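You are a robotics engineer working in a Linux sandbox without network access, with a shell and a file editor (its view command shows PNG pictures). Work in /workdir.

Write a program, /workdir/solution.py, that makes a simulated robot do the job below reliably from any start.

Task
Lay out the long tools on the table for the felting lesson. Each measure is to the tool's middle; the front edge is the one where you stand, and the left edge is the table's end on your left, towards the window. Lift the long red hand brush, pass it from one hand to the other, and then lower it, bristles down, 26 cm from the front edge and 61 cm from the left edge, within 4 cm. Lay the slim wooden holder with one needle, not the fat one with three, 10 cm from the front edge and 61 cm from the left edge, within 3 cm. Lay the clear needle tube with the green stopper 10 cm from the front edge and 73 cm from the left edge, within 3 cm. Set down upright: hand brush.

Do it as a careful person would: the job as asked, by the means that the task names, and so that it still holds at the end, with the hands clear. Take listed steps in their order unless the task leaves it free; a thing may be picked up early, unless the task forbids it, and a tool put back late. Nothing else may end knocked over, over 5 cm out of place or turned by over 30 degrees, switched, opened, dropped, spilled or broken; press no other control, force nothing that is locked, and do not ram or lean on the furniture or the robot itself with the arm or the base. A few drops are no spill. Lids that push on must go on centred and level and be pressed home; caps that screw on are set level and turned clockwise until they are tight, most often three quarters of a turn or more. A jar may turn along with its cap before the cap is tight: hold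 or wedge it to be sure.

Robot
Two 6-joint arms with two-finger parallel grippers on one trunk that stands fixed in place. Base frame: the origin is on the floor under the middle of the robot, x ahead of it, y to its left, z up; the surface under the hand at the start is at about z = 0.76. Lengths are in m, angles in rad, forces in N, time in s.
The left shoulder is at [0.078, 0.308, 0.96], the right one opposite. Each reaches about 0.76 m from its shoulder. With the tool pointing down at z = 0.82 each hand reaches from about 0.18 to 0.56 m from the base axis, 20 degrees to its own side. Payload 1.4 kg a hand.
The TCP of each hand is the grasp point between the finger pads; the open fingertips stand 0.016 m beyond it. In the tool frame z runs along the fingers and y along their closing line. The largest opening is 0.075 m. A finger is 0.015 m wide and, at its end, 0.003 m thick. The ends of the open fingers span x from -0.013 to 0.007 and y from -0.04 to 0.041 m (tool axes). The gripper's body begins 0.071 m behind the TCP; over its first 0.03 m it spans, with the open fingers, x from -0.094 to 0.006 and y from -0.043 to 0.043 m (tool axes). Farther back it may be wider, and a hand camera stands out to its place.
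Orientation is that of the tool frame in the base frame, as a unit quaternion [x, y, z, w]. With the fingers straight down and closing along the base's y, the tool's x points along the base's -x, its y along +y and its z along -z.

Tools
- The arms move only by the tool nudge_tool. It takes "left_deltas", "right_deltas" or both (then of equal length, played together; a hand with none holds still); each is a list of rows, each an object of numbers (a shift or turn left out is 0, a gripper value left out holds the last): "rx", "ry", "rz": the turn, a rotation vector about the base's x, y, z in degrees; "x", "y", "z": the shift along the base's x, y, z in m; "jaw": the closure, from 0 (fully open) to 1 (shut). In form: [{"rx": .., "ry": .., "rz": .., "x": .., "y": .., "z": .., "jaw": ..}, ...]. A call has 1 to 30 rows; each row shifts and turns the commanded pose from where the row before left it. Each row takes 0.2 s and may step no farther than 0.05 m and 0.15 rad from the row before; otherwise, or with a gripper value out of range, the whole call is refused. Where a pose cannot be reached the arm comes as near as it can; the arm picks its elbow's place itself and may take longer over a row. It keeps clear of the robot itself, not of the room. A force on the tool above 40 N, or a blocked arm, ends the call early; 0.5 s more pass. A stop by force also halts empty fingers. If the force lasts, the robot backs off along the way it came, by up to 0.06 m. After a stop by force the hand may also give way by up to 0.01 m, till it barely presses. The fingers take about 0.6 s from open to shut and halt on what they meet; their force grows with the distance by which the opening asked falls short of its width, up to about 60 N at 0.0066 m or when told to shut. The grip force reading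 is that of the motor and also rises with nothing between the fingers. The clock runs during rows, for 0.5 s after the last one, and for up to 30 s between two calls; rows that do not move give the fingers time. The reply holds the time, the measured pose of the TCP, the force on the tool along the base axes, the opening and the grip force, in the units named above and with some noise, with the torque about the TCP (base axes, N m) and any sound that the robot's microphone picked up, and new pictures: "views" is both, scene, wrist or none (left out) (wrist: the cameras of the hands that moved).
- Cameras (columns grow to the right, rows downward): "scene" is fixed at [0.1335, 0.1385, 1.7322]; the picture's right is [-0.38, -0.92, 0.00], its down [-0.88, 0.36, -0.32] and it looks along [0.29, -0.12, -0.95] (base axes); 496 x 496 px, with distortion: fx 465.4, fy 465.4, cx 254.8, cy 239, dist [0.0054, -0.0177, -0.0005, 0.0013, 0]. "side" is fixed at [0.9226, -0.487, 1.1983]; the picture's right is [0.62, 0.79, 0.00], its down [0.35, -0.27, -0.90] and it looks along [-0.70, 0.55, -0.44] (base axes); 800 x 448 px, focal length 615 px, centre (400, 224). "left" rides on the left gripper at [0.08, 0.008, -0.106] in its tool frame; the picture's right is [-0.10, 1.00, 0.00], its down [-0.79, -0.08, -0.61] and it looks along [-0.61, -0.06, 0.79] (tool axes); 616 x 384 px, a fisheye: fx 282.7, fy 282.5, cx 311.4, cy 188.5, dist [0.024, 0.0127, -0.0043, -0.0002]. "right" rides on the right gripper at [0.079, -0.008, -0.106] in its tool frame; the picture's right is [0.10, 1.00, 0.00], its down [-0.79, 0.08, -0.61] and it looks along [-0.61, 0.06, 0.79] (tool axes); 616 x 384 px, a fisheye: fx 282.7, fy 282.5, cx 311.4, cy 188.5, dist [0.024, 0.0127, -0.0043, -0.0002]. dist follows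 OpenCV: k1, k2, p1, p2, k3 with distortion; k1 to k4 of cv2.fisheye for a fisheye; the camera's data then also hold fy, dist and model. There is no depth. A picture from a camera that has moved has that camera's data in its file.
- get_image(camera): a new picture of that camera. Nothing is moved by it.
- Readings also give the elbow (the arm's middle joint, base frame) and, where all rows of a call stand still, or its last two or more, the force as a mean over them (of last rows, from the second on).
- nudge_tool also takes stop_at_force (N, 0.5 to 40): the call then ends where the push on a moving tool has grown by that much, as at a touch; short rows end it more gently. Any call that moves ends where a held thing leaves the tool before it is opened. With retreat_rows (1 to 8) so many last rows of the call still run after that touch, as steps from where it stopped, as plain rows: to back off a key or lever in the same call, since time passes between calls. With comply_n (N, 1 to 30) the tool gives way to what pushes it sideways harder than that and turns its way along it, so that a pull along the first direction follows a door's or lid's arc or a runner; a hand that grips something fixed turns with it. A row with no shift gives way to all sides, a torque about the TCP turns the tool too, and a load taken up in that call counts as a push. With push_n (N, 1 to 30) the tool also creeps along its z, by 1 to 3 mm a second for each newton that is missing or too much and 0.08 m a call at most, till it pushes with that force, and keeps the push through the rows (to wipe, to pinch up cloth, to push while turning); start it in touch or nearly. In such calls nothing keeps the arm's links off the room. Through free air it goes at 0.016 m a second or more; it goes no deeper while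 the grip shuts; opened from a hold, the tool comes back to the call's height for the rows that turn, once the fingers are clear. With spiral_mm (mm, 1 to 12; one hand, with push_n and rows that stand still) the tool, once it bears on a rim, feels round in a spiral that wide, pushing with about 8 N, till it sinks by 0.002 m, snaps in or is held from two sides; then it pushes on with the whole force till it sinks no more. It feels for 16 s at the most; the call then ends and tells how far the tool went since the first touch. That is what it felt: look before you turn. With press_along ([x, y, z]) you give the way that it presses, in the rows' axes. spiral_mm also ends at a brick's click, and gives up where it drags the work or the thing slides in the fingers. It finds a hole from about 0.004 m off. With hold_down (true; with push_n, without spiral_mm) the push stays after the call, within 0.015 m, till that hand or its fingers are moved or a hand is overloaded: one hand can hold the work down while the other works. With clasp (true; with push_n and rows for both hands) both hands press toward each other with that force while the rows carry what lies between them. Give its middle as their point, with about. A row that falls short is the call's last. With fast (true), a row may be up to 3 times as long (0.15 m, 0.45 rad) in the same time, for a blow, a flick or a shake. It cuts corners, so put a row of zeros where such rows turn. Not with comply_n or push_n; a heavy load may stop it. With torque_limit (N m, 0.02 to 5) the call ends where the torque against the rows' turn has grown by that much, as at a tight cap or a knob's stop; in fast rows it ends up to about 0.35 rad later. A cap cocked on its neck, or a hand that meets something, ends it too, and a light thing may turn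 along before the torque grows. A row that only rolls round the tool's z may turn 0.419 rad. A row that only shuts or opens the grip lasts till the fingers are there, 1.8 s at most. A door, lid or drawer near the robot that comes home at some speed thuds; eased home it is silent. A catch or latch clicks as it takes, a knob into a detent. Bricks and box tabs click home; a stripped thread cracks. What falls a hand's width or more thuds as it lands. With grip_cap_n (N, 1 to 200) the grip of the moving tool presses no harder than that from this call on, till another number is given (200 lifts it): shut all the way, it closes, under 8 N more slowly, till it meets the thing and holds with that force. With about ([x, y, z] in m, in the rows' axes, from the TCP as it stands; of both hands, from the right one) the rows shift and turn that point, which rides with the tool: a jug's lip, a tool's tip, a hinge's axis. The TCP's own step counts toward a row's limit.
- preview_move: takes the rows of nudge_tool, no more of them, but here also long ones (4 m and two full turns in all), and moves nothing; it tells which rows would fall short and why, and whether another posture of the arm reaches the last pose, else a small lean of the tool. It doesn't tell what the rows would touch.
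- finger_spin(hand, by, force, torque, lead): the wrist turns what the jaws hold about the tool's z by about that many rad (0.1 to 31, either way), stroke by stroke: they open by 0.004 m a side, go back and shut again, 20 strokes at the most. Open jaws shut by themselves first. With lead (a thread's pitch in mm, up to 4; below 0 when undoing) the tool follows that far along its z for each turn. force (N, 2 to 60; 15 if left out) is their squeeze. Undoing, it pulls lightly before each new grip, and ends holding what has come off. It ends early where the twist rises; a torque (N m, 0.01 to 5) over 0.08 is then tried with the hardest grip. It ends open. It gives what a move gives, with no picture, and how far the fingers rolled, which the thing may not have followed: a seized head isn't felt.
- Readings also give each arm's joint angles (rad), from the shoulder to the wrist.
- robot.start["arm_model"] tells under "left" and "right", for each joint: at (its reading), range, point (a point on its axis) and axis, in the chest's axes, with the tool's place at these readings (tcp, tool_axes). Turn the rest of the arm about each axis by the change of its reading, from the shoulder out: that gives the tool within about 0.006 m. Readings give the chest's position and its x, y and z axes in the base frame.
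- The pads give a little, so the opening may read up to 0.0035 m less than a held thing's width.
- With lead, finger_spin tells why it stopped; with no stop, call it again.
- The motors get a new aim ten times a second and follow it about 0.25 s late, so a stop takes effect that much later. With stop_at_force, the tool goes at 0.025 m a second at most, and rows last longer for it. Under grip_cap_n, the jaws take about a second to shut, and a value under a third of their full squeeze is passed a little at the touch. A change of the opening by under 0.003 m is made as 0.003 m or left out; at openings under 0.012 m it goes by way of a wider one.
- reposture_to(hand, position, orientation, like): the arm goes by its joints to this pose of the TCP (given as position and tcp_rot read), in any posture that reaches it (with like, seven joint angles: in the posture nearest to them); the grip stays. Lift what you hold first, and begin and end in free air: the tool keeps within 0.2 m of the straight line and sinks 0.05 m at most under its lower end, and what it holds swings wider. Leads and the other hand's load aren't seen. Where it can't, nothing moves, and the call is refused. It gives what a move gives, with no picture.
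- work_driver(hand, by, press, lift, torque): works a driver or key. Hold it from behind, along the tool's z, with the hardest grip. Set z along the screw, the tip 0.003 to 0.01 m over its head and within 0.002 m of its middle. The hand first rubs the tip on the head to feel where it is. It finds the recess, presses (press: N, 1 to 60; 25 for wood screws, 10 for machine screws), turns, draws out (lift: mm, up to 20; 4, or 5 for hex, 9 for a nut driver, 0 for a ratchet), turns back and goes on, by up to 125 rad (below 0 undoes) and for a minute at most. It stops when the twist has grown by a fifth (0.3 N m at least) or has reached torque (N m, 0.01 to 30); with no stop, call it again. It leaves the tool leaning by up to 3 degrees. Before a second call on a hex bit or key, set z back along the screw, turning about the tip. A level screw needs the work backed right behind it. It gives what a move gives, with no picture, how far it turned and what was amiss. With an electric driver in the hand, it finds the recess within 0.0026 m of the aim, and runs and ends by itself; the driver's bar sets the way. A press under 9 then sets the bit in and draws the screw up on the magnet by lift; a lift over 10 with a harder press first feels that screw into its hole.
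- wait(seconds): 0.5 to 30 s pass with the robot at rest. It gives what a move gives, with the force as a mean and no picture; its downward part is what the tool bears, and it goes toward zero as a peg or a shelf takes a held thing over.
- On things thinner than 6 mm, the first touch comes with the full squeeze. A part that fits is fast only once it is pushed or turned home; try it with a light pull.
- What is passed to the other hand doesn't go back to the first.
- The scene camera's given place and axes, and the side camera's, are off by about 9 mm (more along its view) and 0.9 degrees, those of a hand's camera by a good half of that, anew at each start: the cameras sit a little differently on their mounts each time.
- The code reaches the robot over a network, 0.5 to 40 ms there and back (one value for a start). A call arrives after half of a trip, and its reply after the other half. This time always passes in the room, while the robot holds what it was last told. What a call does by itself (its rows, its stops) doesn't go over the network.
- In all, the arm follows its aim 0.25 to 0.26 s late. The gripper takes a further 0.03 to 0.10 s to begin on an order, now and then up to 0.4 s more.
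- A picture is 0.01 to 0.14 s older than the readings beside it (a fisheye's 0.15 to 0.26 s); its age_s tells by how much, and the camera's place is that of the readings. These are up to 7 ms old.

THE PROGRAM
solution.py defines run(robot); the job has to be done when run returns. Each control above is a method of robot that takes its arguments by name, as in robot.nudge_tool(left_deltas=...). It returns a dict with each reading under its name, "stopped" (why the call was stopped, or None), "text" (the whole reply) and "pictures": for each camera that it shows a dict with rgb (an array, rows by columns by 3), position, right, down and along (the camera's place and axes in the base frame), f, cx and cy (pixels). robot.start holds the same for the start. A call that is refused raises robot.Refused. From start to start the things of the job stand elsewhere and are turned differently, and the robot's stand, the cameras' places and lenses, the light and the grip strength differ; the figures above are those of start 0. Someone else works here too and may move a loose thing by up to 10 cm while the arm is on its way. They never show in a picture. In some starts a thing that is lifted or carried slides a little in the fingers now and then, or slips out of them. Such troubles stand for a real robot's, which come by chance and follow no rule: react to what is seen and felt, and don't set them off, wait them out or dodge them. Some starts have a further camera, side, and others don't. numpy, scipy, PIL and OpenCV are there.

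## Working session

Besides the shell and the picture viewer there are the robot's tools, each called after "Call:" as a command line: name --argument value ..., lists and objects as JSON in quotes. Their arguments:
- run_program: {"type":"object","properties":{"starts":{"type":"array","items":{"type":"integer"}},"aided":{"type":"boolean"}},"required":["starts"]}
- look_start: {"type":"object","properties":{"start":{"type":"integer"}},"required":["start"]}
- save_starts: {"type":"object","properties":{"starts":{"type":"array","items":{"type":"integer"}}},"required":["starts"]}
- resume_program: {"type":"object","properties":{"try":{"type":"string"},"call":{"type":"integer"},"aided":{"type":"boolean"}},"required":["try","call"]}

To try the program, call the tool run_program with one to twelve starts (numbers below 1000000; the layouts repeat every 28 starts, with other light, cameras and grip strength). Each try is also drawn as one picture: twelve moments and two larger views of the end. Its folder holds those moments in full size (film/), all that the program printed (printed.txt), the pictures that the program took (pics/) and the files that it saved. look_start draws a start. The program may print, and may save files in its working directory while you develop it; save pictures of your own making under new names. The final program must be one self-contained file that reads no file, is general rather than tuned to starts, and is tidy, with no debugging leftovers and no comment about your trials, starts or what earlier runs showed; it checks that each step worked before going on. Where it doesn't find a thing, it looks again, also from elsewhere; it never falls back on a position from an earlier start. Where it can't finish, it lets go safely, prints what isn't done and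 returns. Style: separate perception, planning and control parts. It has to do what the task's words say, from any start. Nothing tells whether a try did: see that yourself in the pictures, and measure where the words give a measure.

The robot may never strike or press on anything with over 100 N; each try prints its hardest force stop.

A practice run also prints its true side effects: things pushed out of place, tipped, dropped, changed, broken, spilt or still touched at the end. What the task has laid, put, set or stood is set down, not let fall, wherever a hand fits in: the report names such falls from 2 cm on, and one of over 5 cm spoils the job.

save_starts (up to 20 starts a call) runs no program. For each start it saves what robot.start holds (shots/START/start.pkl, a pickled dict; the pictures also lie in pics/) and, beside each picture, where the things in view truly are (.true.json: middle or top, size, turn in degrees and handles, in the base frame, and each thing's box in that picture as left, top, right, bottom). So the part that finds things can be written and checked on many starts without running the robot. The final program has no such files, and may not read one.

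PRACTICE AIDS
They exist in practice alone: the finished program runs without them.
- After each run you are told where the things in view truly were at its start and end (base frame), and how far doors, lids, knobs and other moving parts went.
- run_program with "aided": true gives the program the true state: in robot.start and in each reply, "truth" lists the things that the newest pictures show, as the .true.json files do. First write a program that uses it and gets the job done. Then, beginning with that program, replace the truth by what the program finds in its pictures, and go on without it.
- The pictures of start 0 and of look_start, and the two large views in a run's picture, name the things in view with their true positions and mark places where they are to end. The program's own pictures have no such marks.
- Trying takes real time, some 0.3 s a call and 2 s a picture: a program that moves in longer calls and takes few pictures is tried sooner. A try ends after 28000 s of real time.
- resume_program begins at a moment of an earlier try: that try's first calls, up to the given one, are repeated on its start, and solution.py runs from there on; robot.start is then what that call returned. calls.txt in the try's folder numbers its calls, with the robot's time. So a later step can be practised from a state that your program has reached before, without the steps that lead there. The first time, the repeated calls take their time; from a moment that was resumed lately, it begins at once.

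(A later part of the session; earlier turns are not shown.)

View /workdir/runs/039_start262981/film.png

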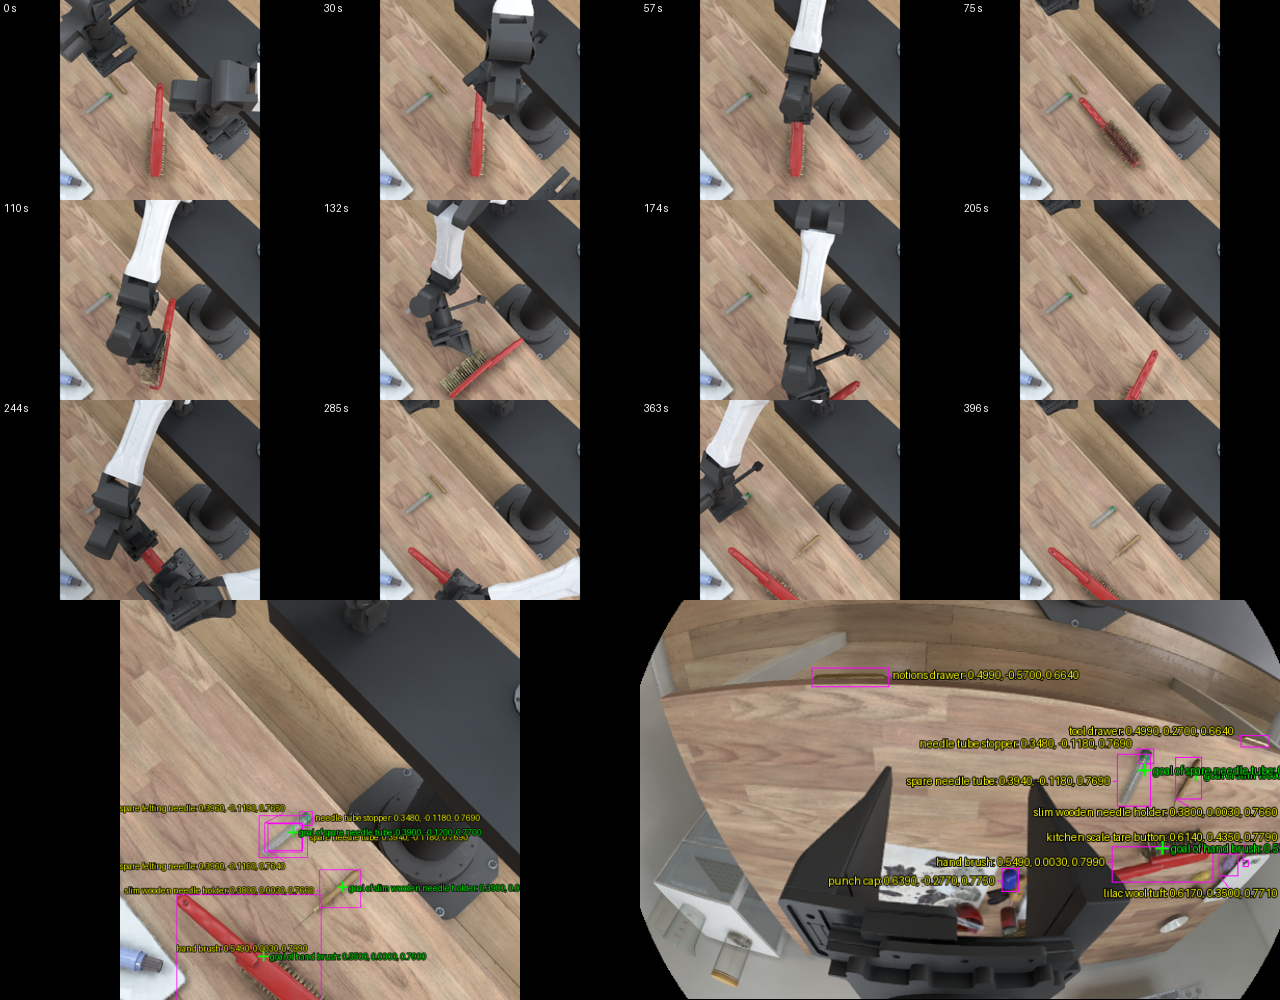

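Call:
run_program --starts '[647895,381611,587489,318458,223324,149573,375694,800532,394655,373583]'

```text
start 647895: the program ran to its end; ended at 204 s after 116 calls; force stops 0; side effects: none; picture: runs/040_start647895/film.png
truly, at the start (base frame, m): hand brush middle [0.372, 0.111, 0.799], turned 69.0 degrees; craft table top [0.73, -0.05, 0.76], turned -90.0 degrees; slim wooden needle holder middle [0.33, -0.16, 0.766], turned 0.0 degrees; spare needle tube middle [0.426, -0.151, 0.769], turned -90.0 degrees; needle peg middle [0.329, -0.204, 0.766], turned 0.0 degrees; needle tube stopper middle [0.38, -0.151, 0.769], turned -90.0 degrees; short felting needle middle [0.33, -0.225, 0.766], turned 0.0 degrees; spare felting needle middle [0.428, -0.149, 0.764], turned -90.0 degrees; spare felting needle middle [0.428, -0.151, 0.765], turned -89.0 degrees; punch cap middle [0.589, -0.177, 0.775], turned -85.0 degrees; wooden holder handle middle [0.613, -0.149, 0.773], turned -90.0 degrees; clear needle guard middle [0.618, 0.005, 0.786], slid to -0.0 (shut 0.0, open 0.022); guard lock collar middle [0.626, -0.005, 0.786], turned to -0.0 degrees (shut 0.0, open 60.0); wooden three-needle holder middle [0.645, -0.149, 0.773], turned -90.0 degrees; seven-needle felting punch middle [0.644, -0.031, 0.786], turned 36.0 degrees; white foam block middle [0.627, -0.303, 0.77]
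truly, at the end (base frame, m): hand brush middle [0.503, 0.101, 0.799], turned 90.0 degrees; craft table top [0.73, -0.05, 0.76], turned -90.0 degrees; slim wooden needle holder middle [0.335, 0.101, 0.766], turned 90.0 degrees; spare needle tube middle [0.347, -0.021, 0.769], turned -90.0 degrees; kitchen scale tare button middle [0.564, 0.535, 0.779], slid to -0.0 (shut 0.0, open 0.002); lilac wool tuft middle [0.567, 0.45, 0.771]; white foam block middle [0.627, -0.303, 0.77]; yellow wool tuft middle [0.621, 0.38, 0.769]; needle tube stopper middle [0.3, -0.021, 0.769], turned -90.0 degrees; punch cap middle [0.589, -0.177, 0.775], turned -85.0 degrees; spare felting needle middle [0.348, -0.022, 0.765], turned -90.0 degrees; needle peg middle [0.378, 0.101, 0.766], turned 90.0 degrees; spare felting needle middle [0.348, -0.02, 0.764], turned -90.0 degrees; short felting needle middle [0.4, 0.102, 0.766], turned 90.0 degrees
truly, parts that move: clear needle guard slides from 0 (shut) to 22 (open) mm: -0 at the start, -0 to -0 on the way, -0 at the end; guard lock collar turns from 0 (shut) to 60 (open) degrees: -0 at the start, -0 to -0 on the way, -0 at the end; kitchen scale tare button slides from 0 (shut) to 2 (open) mm: -0 at the start, -0 to -0 on the way, -0 at the end; tool drawer slides from 0 (shut) to 300 (open) mm: 0 at the start, 0 to 0 on the way, 0 at the end
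Done: all three tools were seen in their places.

start 381611: the program ran to its end; ended at 226 s after 127 calls; force stops 0; side effects: none; picture: runs/040_start381611/film.png
truly, at the start (base frame, m): hand brush middle [0.382, 0.123, 0.799], turned -87.0 degrees; craft table top [0.83, -0.1, 0.76], turned -90.0 degrees; slim wooden needle holder middle [0.43, -0.21, 0.766], turned 0.0 degrees; spare needle tube middle [0.526, -0.201, 0.769], turned -90.0 degrees; needle peg middle [0.429, -0.254, 0.766], turned 0.0 degrees; needle tube stopper middle [0.48, -0.201, 0.769], turned -90.0 degrees; spare felting needle middle [0.528, -0.199, 0.764], turned -90.0 degrees; spare felting needle middle [0.528, -0.201, 0.765], turned -89.0 degrees; tool drawer middle [0.549, 0.32, 0.664], slid to 0.0 (shut 0.0, open 0.3); kitchen scale tare button middle [0.664, 0.485, 0.779], slid to -0.0 (shut 0.0, open 0.002); lilac wool tuft middle [0.667, 0.4, 0.771]
truly, at the end (base frame, m): hand brush middle [0.601, 0.052, 0.799], turned -71.0 degrees; slim wooden needle holder middle [0.43, 0.054, 0.766], turned 100.0 degrees; spare needle tube middle [0.441, -0.068, 0.769], turned -91.0 degrees; needle tube stopper middle [0.394, -0.067, 0.769], turned -91.0 degrees; spare felting needle middle [0.443, -0.069, 0.765], turned -92.0 degrees; spare felting needle middle [0.443, -0.067, 0.764], turned -93.0 degrees; kitchen scale tare button middle [0.664, 0.485, 0.779], slid to -0.0 (shut 0.0, open 0.002)
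truly, parts that move: tool drawer slides from 0 (shut) to 300 (open) mm: 0 at the start, 0 to 0 on the way, 0 at the end; kitchen scale tare button slides from 0 (shut) to 2 (open) mm: -0 at the start, -0 to -0 on the way, -0 at the end; clear needle guard slides from 0 (shut) to 22 (open) mm: -0 at the start, -0 to -0 on the way, -0 at the end; guard lock collar turns from 0 (shut) to 60 (open) degrees: -0 at the start, -0 to -0 on the way, -0 at the end
Done: all three tools were seen in their places.

start 587489: the program ran to its end; ended at 224 s after 135 calls; force stops 0; side effects: none; picture: runs/040_start587489/film.png
truly, at the start (base frame, m): hand brush middle [0.522, 0.128, 0.799], turned 129.0 degrees; craft table top [0.78, -0.15, 0.76], turned -90.0 degrees; slim wooden needle holder middle [0.38, -0.26, 0.766], turned 0.0 degrees; spare needle tube middle [0.476, -0.251, 0.769], turned -90.0 degrees; needle peg middle [0.379, -0.304, 0.766], turned 0.0 degrees; short felting needle middle [0.38, -0.325, 0.766], turned 0.0 degrees; needle tube stopper middle [0.43, -0.251, 0.769], turned -90.0 degrees; spare felting needle middle [0.478, -0.249, 0.764], turned -90.0 degrees; spare felting needle middle [0.478, -0.251, 0.765], turned -89.0 degrees; kitchen scale tare button middle [0.614, 0.435, 0.779], slid to -0.0 (shut 0.0, open 0.002); punch cap middle [0.639, -0.277, 0.775], turned -85.0 degrees; lilac wool tuft middle [0.617, 0.35, 0.771]; wooden holder handle middle [0.663, -0.249, 0.773], turned -90.0 degrees; tool drawer middle [0.499, 0.27, 0.664], slid to 0.0 (shut 0.0, open 0.3); clear needle guard middle [0.668, -0.095, 0.786], slid to -0.0 (shut 0.0, open 0.022); guard lock collar middle [0.676, -0.105, 0.786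], turned to -0.0 degrees (shut 0.0, open 60.0)
truly, at the end (base frame, m): hand brush middle [0.55, 0.003, 0.799], turned 80.0 degrees; craft table top [0.78, -0.15, 0.76], turned -90.0 degrees; slim wooden needle holder middle [0.377, 0.003, 0.766], turned 91.0 degrees; spare needle tube middle [0.393, -0.117, 0.769], turned -89.0 degrees; needle tube stopper middle [0.347, -0.117, 0.769], turned -89.0 degrees; spare felting needle middle [0.395, -0.118, 0.765], turned 93.0 degrees; spare felting needle middle [0.395, -0.114, 0.764], turned -89.0 degrees; kitchen scale tare button middle [0.614, 0.435, 0.779], slid to -0.0 (shut 0.0, open 0.002); lilac wool tuft middle [0.617, 0.35, 0.771]; notions drawer middle [0.499, -0.57, 0.664], slid to 0.0 (shut 0.0, open 0.3); tool drawer middle [0.499, 0.27, 0.664], slid to 0.0 (shut 0.0, open 0.3)
truly, parts that move: kitchen scale tare button slides from 0 (shut) to 2 (open) mm: -0 at the start, -0 to -0 on the way, -0 at the end; tool drawer slides from 0 (shut) to 300 (open) mm: 0 at the start, 0 to 0 on the way, 0 at the end; clear needle guard slides from 0 (shut) to 22 (open) mm: -0 at the start, -0 to -0 on the way, -0 at the end; guard lock collar turns from 0 (shut) to 60 (open) degrees: -0 at the start, -0 to -0 on the way, -0 at the end; notions drawer slides from 0 (shut) to 300 (open) mm: 0 at the start, 0 to 0 on the way, 0 at the end
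Done: all three tools were seen in their places.

start 318458: the program ran to its end; ended at 228 s after 121 calls; force stops 0; side effects: none; picture: runs/040_start318458/film.png
truly, at the start (base frame, m): hand brush middle [0.473, 0.381, 0.799], turned -68.0 degrees; craft table top [0.78, -0.05, 0.76], turned -90.0 degrees; slim wooden needle holder middle [0.38, -0.16, 0.766], turned 0.0 degrees; spare needle tube middle [0.476, -0.151, 0.769], turned -90.0 degrees; needle peg middle [0.379, -0.204, 0.766], turned 0.0 degrees; needle tube stopper middle [0.43, -0.151, 0.769], turned -90.0 degrees; short felting needle middle [0.38, -0.225, 0.766], turned 0.0 degrees; spare felting needle middle [0.478, -0.149, 0.764], turned -90.0 degrees; spare felting needle middle [0.478, -0.151, 0.765], turned -89.0 degrees; tool drawer middle [0.499, 0.37, 0.664], slid to 0.0 (shut 0.0, open 0.3); kitchen scale tare button middle [0.614, 0.535, 0.779], slid to -0.0 (shut 0.0, open 0.002); lilac wool tuft middle [0.617, 0.45, 0.771]
truly, at the end (base frame, m): hand brush middle [0.552, 0.098, 0.799], turned -100.0 degrees; craft table top [0.78, -0.05, 0.76], turned -90.0 degrees; slim wooden needle holder middle [0.383, 0.1, 0.766], turned 91.0 degrees; spare needle tube middle [0.394, -0.02, 0.769], turned -89.0 degrees; notions drawer middle [0.499, -0.47, 0.664], slid to 0.0 (shut 0.0, open 0.3); lilac wool tuft middle [0.617, 0.45, 0.771]; kitchen scale tare button middle [0.614, 0.535, 0.779], slid to -0.0 (shut 0.0, open 0.002); tool drawer middle [0.499, 0.37, 0.664], slid to 0.0 (shut 0.0, open 0.3); needle tube stopper middle [0.348, -0.02, 0.769], turned -89.0 degrees
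truly, parts that move: tool drawer slides from 0 (shut) to 300 (open) mm: 0 at the start, 0 to 0 on the way, 0 at the end; kitchen scale tare button slides from 0 (shut) to 2 (open) mm: -0 at the start, -0 to -0 on the way, -0 at the end; notions drawer slides from 0 (shut) to 300 (open) mm: 0 at the start, 0 to 0 on the way, 0 at the end; clear needle guard slides from 0 (shut) to 22 (open) mm: -0 at the start, -0 to -0 on the way, -0 at the end; guard lock collar turns from 0 (shut) to 60 (open) degrees: -0 at the start, -0 to -0 on the way, -0 at the end
Done: all three tools were seen in their places.

start 223324: the program ran to its end; ended at 220 s after 124 calls; force stops 0; side effects: none; picture: runs/040_start223324/film.png
truly, at the start (base frame, m): hand brush middle [0.444, 0.082, 0.799], turned 146.0 degrees; craft table top [0.78, -0.1, 0.76], turned -90.0 degrees; slim wooden needle holder middle [0.38, -0.21, 0.766], turned 0.0 degrees; spare needle tube middle [0.476, -0.201, 0.769], turned -90.0 degrees; needle peg middle [0.379, -0.254, 0.766], turned 0.0 degrees; short felting needle middle [0.38, -0.275, 0.766], turned 0.0 degrees; needle tube stopper middle [0.43, -0.201, 0.769], turned -90.0 degrees; spare felting needle middle [0.478, -0.199, 0.764], turned -90.0 degrees; spare felting needle middle [0.478, -0.201, 0.765], turned -89.0 degrees; punch cap middle [0.639, -0.227, 0.775], turned -85.0 degrees; tool drawer middle [0.499, 0.32, 0.664], slid to 0.0 (shut 0.0, open 0.3); wooden holder handle middle [0.663, -0.199, 0.773], turned -90.0 degrees; clear needle guard middle [0.668, -0.045, 0.786], slid to -0.0 (shut 0.0, open 0.022)
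truly, at the end (base frame, m): hand brush middle [0.551, 0.052, 0.799], turned 80.0 degrees; craft table top [0.78, -0.1, 0.76], turned -90.0 degrees; slim wooden needle holder middle [0.379, 0.051, 0.766], turned 90.0 degrees; spare needle tube middle [0.396, -0.067, 0.769], turned -89.0 degrees; kitchen scale tare button middle [0.614, 0.485, 0.779], slid to -0.0 (shut 0.0, open 0.002); needle tube stopper middle [0.349, -0.068, 0.769], turned -89.0 degrees; lilac wool tuft middle [0.617, 0.4, 0.771]; spare felting needle middle [0.397, -0.068, 0.765], turned -89.0 degrees; spare felting needle middle [0.397, -0.065, 0.764], turned -90.0 degrees; notions drawer middle [0.499, -0.52, 0.664], slid to 0.0 (shut 0.0, open 0.3); tool drawer middle [0.499, 0.32, 0.664], slid to 0.0 (shut 0.0, open 0.3)
truly, parts that move: tool drawer slides from 0 (shut) to 300 (open) mm: 0 at the start, 0 to 0 on the way, 0 at the end; clear needle guard slides from 0 (shut) to 22 (open) mm: -0 at the start, -0 to -0 on the way, -0 at the end; kitchen scale tare button slides from 0 (shut) to 2 (open) mm: -0 at the start, -0 to -0 on the way, -0 at the end; notions drawer slides from 0 (shut) to 300 (open) mm: 0 at the start, 0 to 0 on the way, 0 at the end; guard lock collar turns from 0 (shut) to 60 (open) degrees: -0 at the start, -0 to -0 on the way, -0 at the end
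Done: all three tools were seen in their places.

start 149573: the program ran to its end; ended at 212 s after 118 calls; force stops 0; side effects: none; picture: runs/040_start149573/film.png
truly, at the start (base frame, m): hand brush middle [0.501, 0.093, 0.799], turned 98.0 degrees; craft table top [0.78, -0.1, 0.76], turned -90.0 degrees; slim wooden needle holder middle [0.38, -0.21, 0.766], turned 0.0 degrees; spare needle tube middle [0.476, -0.201, 0.769], turned -90.0 degrees; needle tube stopper middle [0.43, -0.201, 0.769], turned -90.0 degrees; spare felting needle middle [0.478, -0.199, 0.764], turned -90.0 degrees; spare felting needle middle [0.478, -0.201, 0.765], turned -89.0 degrees; kitchen scale tare button middle [0.614, 0.485, 0.779], slid to -0.0 (shut 0.0, open 0.002); lilac wool tuft middle [0.617, 0.4, 0.771]; kitchen scale middle [0.7, 0.54, 0.769], turned -90.0 degrees; yellow wool tuft middle [0.671, 0.33, 0.769]; punch cap middle [0.639, -0.227, 0.775], turned -85.0 degrees; wooden holder handle middle [0.663, -0.199, 0.773], turned -90.0 degrees; clear needle guard middle [0.668, -0.045, 0.786], slid to -0.0 (shut 0.0, open 0.022); guard lock collar middle [0.676, -0.055, 0.786], turned to -0.0 degrees (shut 0.0, open 60.0)
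truly, at the end (base frame, m): hand brush middle [0.554, 0.052, 0.799], turned 80.0 degrees; craft table top [0.78, -0.1, 0.76], turned -90.0 degrees; slim wooden needle holder middle [0.381, 0.05, 0.766], turned 89.0 degrees; spare needle tube middle [0.395, -0.068, 0.769], turned -90.0 degrees; needle tube stopper middle [0.348, -0.068, 0.769], turned -90.0 degrees; kitchen scale tare button middle [0.614, 0.485, 0.779], slid to -0.0 (shut 0.0, open 0.002); spare felting needle middle [0.396, -0.07, 0.765], turned -90.0 degrees; spare felting needle middle [0.396, -0.067, 0.764], turned -90.0 degrees; lilac wool tuft middle [0.617, 0.4, 0.771]; notions drawer middle [0.499, -0.52, 0.664], slid to 0.0 (shut 0.0, open 0.3); tool drawer middle [0.499, 0.32, 0.664], slid to 0.0 (shut 0.0, open 0.3)
truly, parts that move: kitchen scale tare button slides from 0 (shut) to 2 (open) mm: -0 at the start, -0 to -0 on the way, -0 at the end; clear needle guard slides from 0 (shut) to 22 (open) mm: -0 at the start, -0 to -0 on the way, -0 at the end; guard lock collar turns from 0 (shut) to 60 (open) degrees: -0 at the start, -0 to -0 on the way, -0 at the end; notions drawer slides from 0 (shut) to 300 (open) mm: 0 at the start, 0 to 0 on the way, 0 at the end; tool drawer slides from 0 (shut) to 300 (open) mm: 0 at the start, 0 to 0 on the way, 0 at the end
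Done: all three tools were seen in their places.

start 375694: the program ran to its end; ended at 229 s after 137 calls; force stops 0; side effects: none; picture: runs/040_start375694/film.png
truly, at the start (base frame, m): hand brush middle [0.501, 0.101, 0.799], turned -155.0 degrees; craft table top [0.83, -0.1, 0.76], turned -90.0 degrees; slim wooden needle holder middle [0.43, -0.21, 0.766], turned 0.0 degrees; spare needle tube middle [0.526, -0.201, 0.769], turned -90.0 degrees; needle peg middle [0.429, -0.254, 0.766], turned 0.0 degrees; needle tube stopper middle [0.48, -0.201, 0.769], turned -90.0 degrees; spare felting needle middle [0.528, -0.201, 0.765], turned -89.0 degrees; spare felting needle middle [0.528, -0.199, 0.764], turned -90.0 degrees; punch cap middle [0.689, -0.227, 0.775], turned -85.0 degrees; wooden holder handle middle [0.713, -0.199, 0.773], turned -90.0 degrees; tool drawer middle [0.549, 0.32, 0.664], slid to 0.0 (shut 0.0, open 0.3); kitchen scale tare button middle [0.664, 0.485, 0.779], slid to -0.0 (shut 0.0, open 0.002); lilac wool tuft middle [0.667, 0.4, 0.771]
truly, at the end (base frame, m): hand brush middle [0.604, 0.052, 0.799], turned -70.0 degrees; craft table top [0.83, -0.1, 0.76], turned -90.0 degrees; slim wooden needle holder middle [0.428, 0.052, 0.766], turned 90.0 degrees; spare needle tube middle [0.444, -0.068, 0.769], turned -90.0 degrees; needle tube stopper middle [0.397, -0.068, 0.769], turned -90.0 degrees; spare felting needle middle [0.445, -0.069, 0.765], turned -90.0 degrees; spare felting needle middle [0.445, -0.066, 0.764], turned -90.0 degrees; notions drawer middle [0.549, -0.52, 0.664], slid to 0.0 (shut 0.0, open 0.3); kitchen scale tare button middle [0.664, 0.485, 0.779], slid to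 -0.0 (shut 0.0, open 0.002)
truly, parts that move: tool drawer slides from 0 (shut) to 300 (open) mm: 0 at the start, 0 to 0 on the way, 0 at the end; kitchen scale tare button slides from 0 (shut) to 2 (open) mm: -0 at the start, -0 to -0 on the way, -0 at the end; clear needle guard slides from 0 (shut) to 22 (open) mm: -0 at the start, -0 to -0 on the way, -0 at the end; guard lock collar turns from 0 (shut) to 60 (open) degrees: -0 at the start, -0 to -0 on the way, -0 at the end; notions drawer slides from 0 (shut) to 300 (open) mm: 0 at the start, 0 to 0 on the way, 0 at the end
Done: all three tools were seen in their places.

start 800532: the program ran to its end; ended at 223 s after 122 calls; force stops 0; side effects: none; picture: runs/040_start800532/film.png
truly, at the start (base frame, m): hand brush middle [0.451, 0.208, 0.799], turned 100.0 degrees; craft table top [0.83, -0.1, 0.76], turned -90.0 degrees; slim wooden needle holder middle [0.43, -0.21, 0.766], turned 0.0 degrees; spare needle tube middle [0.526, -0.201, 0.769], turned -90.0 degrees; needle peg middle [0.429, -0.254, 0.766], turned 0.0 degrees; needle tube stopper middle [0.48, -0.201, 0.769], turned -90.0 degrees; spare felting needle middle [0.528, -0.199, 0.764], turned -90.0 degrees; spare felting needle middle [0.528, -0.201, 0.765], turned -89.0 degrees; kitchen scale tare button middle [0.664, 0.485, 0.779], slid to -0.0 (shut 0.0, open 0.002); lilac wool tuft middle [0.667, 0.4, 0.771]; tool drawer middle [0.549, 0.32, 0.664], slid to 0.0 (shut 0.0, open 0.3)
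truly, at the end (base frame, m): hand brush middle [0.601, 0.052, 0.799], turned 60.0 degrees; craft table top [0.83, -0.1, 0.76], turned -90.0 degrees; slim wooden needle holder middle [0.429, 0.049, 0.766], turned 90.0 degrees; spare needle tube middle [0.441, -0.07, 0.769], turned -90.0 degrees; needle tube stopper middle [0.394, -0.07, 0.769], turned -90.0 degrees
truly, parts that move: kitchen scale tare button slides from 0 (shut) to 2 (open) mm: -0 at the start, -0 to -0 on the way, -0 at the end; tool drawer slides from 0 (shut) to 300 (open) mm: 0 at the start, 0 to 0 on the way, 0 at the end; clear needle guard slides from 0 (shut) to 22 (open) mm: -0 at the start, -0 to -0 on the way, -0 at the end; guard lock collar turns from 0 (shut) to 60 (open) degrees: -0 at the start, -0 to -0 on the way, -0 at the end
Done: all three tools were seen in their places.

start 394655: the program ran to its end; ended at 221 s after 122 calls; force stops 0; side effects: none; picture: runs/040_start394655/film.png
truly, at the start (base frame, m): hand brush middle [0.482, 0.156, 0.799], turned 37.0 degrees; craft table top [0.78, -0.1, 0.76], turned -90.0 degrees; slim wooden needle holder middle [0.38, -0.21, 0.766], turned 0.0 degrees; spare needle tube middle [0.476, -0.201, 0.769], turned -90.0 degrees; needle peg middle [0.379, -0.254, 0.766], turned 0.0 degrees; needle tube stopper middle [0.43, -0.201, 0.769], turned -90.0 degrees; spare felting needle middle [0.478, -0.199, 0.764], turned -90.0 degrees; spare felting needle middle [0.478, -0.201, 0.765], turned -89.0 degrees; kitchen scale tare button middle [0.614, 0.485, 0.779], slid to -0.0 (shut 0.0, open 0.002); lilac wool tuft middle [0.617, 0.4, 0.771]; kitchen scale middle [0.7, 0.54, 0.769], turned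 -90.0 degrees; yellow wool tuft middle [0.671, 0.33, 0.769]; punch cap middle [0.639, -0.227, 0.775], turned -85.0 degrees; wooden holder handle middle [0.663, -0.199, 0.773], turned -90.0 degrees; clear needle guard middle [0.668, -0.045, 0.786], slid to -0.0 (shut 0.0, open 0.022); guard lock collar middle [0.676, -0.055, 0.786], turned to -0.0 degrees (shut 0.0, open 60.0)
truly, at the end (base frame, m): hand brush middle [0.551, 0.048, 0.799], turned -100.0 degrees; craft table top [0.78, -0.1, 0.76], turned -90.0 degrees; slim wooden needle holder middle [0.377, 0.049, 0.766], turned 91.0 degrees; spare needle tube middle [0.394, -0.07, 0.769], turned -89.0 degrees; needle tube stopper middle [0.347, -0.071, 0.769], turned -90.0 degrees; kitchen scale tare button middle [0.614, 0.485, 0.779], slid to -0.0 (shut 0.0, open 0.002); spare felting needle middle [0.395, -0.071, 0.765], turned -89.0 degrees; spare felting needle middle [0.395, -0.068, 0.764], turned -89.0 degrees; lilac wool tuft middle [0.617, 0.4, 0.771]; notions drawer middle [0.499, -0.52, 0.664], slid to 0.0 (shut 0.0, open 0.3); tool drawer middle [0.499, 0.32, 0.664], slid to 0.0 (shut 0.0, open 0.3)
truly, parts that move: kitchen scale tare button slides from 0 (shut) to 2 (open) mm: -0 at the start, -0 to -0 on the way, -0 at the end; clear needle guard slides from 0 (shut) to 22 (open) mm: -0 at the start, -0 to -0 on the way, -0 at the end; guard lock collar turns from 0 (shut) to 60 (open) degrees: -0 at the start, -0 to -0 on the way, -0 at the end; notions drawer slides from 0 (shut) to 300 (open) mm: 0 at the start, 0 to 0 on the way, 0 at the end; tool drawer slides from 0 (shut) to 300 (open) mm: 0 at the start, 0 to 0 on the way, 0 at the end
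Done: all three tools were seen in their places.

start 373583: the program ran to its end; ended at 215 s after 122 calls; force stops 0; side effects: none; picture: runs/040_start373583/film.png
truly, at the start (base frame, m): hand brush middle [0.405, 0.274, 0.799], turned -36.0 degrees; craft table top [0.73, -0.1, 0.76], turned -90.0 degrees; slim wooden needle holder middle [0.33, -0.21, 0.766], turned 0.0 degrees; spare needle tube middle [0.426, -0.201, 0.769], turned -90.0 degrees; needle tube stopper middle [0.38, -0.201, 0.769], turned -90.0 degrees; needle peg middle [0.329, -0.254, 0.766], turned 0.0 degrees; short felting needle middle [0.33, -0.275, 0.766], turned 0.0 degrees; spare felting needle middle [0.428, -0.199, 0.764], turned -90.0 degrees; spare felting needle middle [0.428, -0.201, 0.765], turned -89.0 degrees; punch cap middle [0.589, -0.227, 0.775], turned -85.0 degrees; wooden holder handle middle [0.613, -0.199, 0.773], turned -90.0 degrees; clear needle guard middle [0.618, -0.045, 0.786], slid to -0.0 (shut 0.0, open 0.022); guard lock collar middle [0.626, -0.055, 0.786], turned to -0.0 degrees (shut 0.0, open 60.0); seven-needle felting punch middle [0.644, -0.081, 0.786], turned 36.0 degrees; wooden three-needle holder middle [0.645, -0.199, 0.773], turned -90.0 degrees; yellow wool tuft middle [0.621, 0.33, 0.769]
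truly, at the end (base frame, m): hand brush middle [0.5, 0.049, 0.799], turned -100.0 degrees; craft table top [0.73, -0.1, 0.76], turned -90.0 degrees; slim wooden needle holder middle [0.33, 0.051, 0.766], turned 90.0 degrees; spare needle tube middle [0.344, -0.069, 0.769], turned -90.0 degrees; kitchen scale tare button middle [0.564, 0.485, 0.779], slid to -0.0 (shut 0.0, open 0.002); lilac wool tuft middle [0.567, 0.4, 0.771]; needle tube stopper middle [0.297, -0.069, 0.769], turned -90.0 degrees; spare felting needle middle [0.345, -0.07, 0.765], turned -90.0 degrees; spare felting needle middle [0.346, -0.067, 0.764], turned -90.0 degrees; white foam block middle [0.627, -0.353, 0.77]; punch cap middle [0.589, -0.227, 0.775], turned -85.0 degrees; yellow wool tuft middle [0.621, 0.33, 0.769]
truly, parts that move: clear needle guard slides from 0 (shut) to 22 (open) mm: -0 at the start, -0 to -0 on the way, -0 at the end; guard lock collar turns from 0 (shut) to 60 (open) degrees: -0 at the start, -0 to -0 on the way, -0 at the end; kitchen scale tare button slides from 0 (shut) to 2 (open) mm: -0 at the start, -0 to -0 on the way, -0 at the end
Done: all three tools were seen in their places.
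```

```bash
cd /workdir && cat dev/brief.py | head -60; ls runs/040_start647895; python3 dev/brief.py 040
```

```text
import sys,glob,re,os
for d in sorted(glob.glob(f'/workdir/runs/{sys.argv[1]}*')):
    print('==',os.path.basename(d),open(d+'/printed.txt').read().strip().split('\n')[-1])
    for l in open(d+'/dev.txt'):
        if re.search(r'RAISE|STOPPED|TEXT|UNREG|NONE|corner error|SHORT|Trace|Error|FAULT'+('|'+sys.argv[2] if len(sys.argv)>2 else ''),l): print('  ',l.rstrip()[:230])
calls.txt
film
film.png
pics
printed.txt
solution.py
== 040_start149573 Done: all three tools were seen in their places.Traceback (most recent call last):
  File "/workdir/dev/brief.py", line 4, in <module>
    for l in open(d+'/dev.txt'):
             ~~~~^^^^^^^^^^^^^^
FileNotFoundError: [Errno 2] No such file or directory: '/workdir/runs/040_start149573/dev.txt'
```

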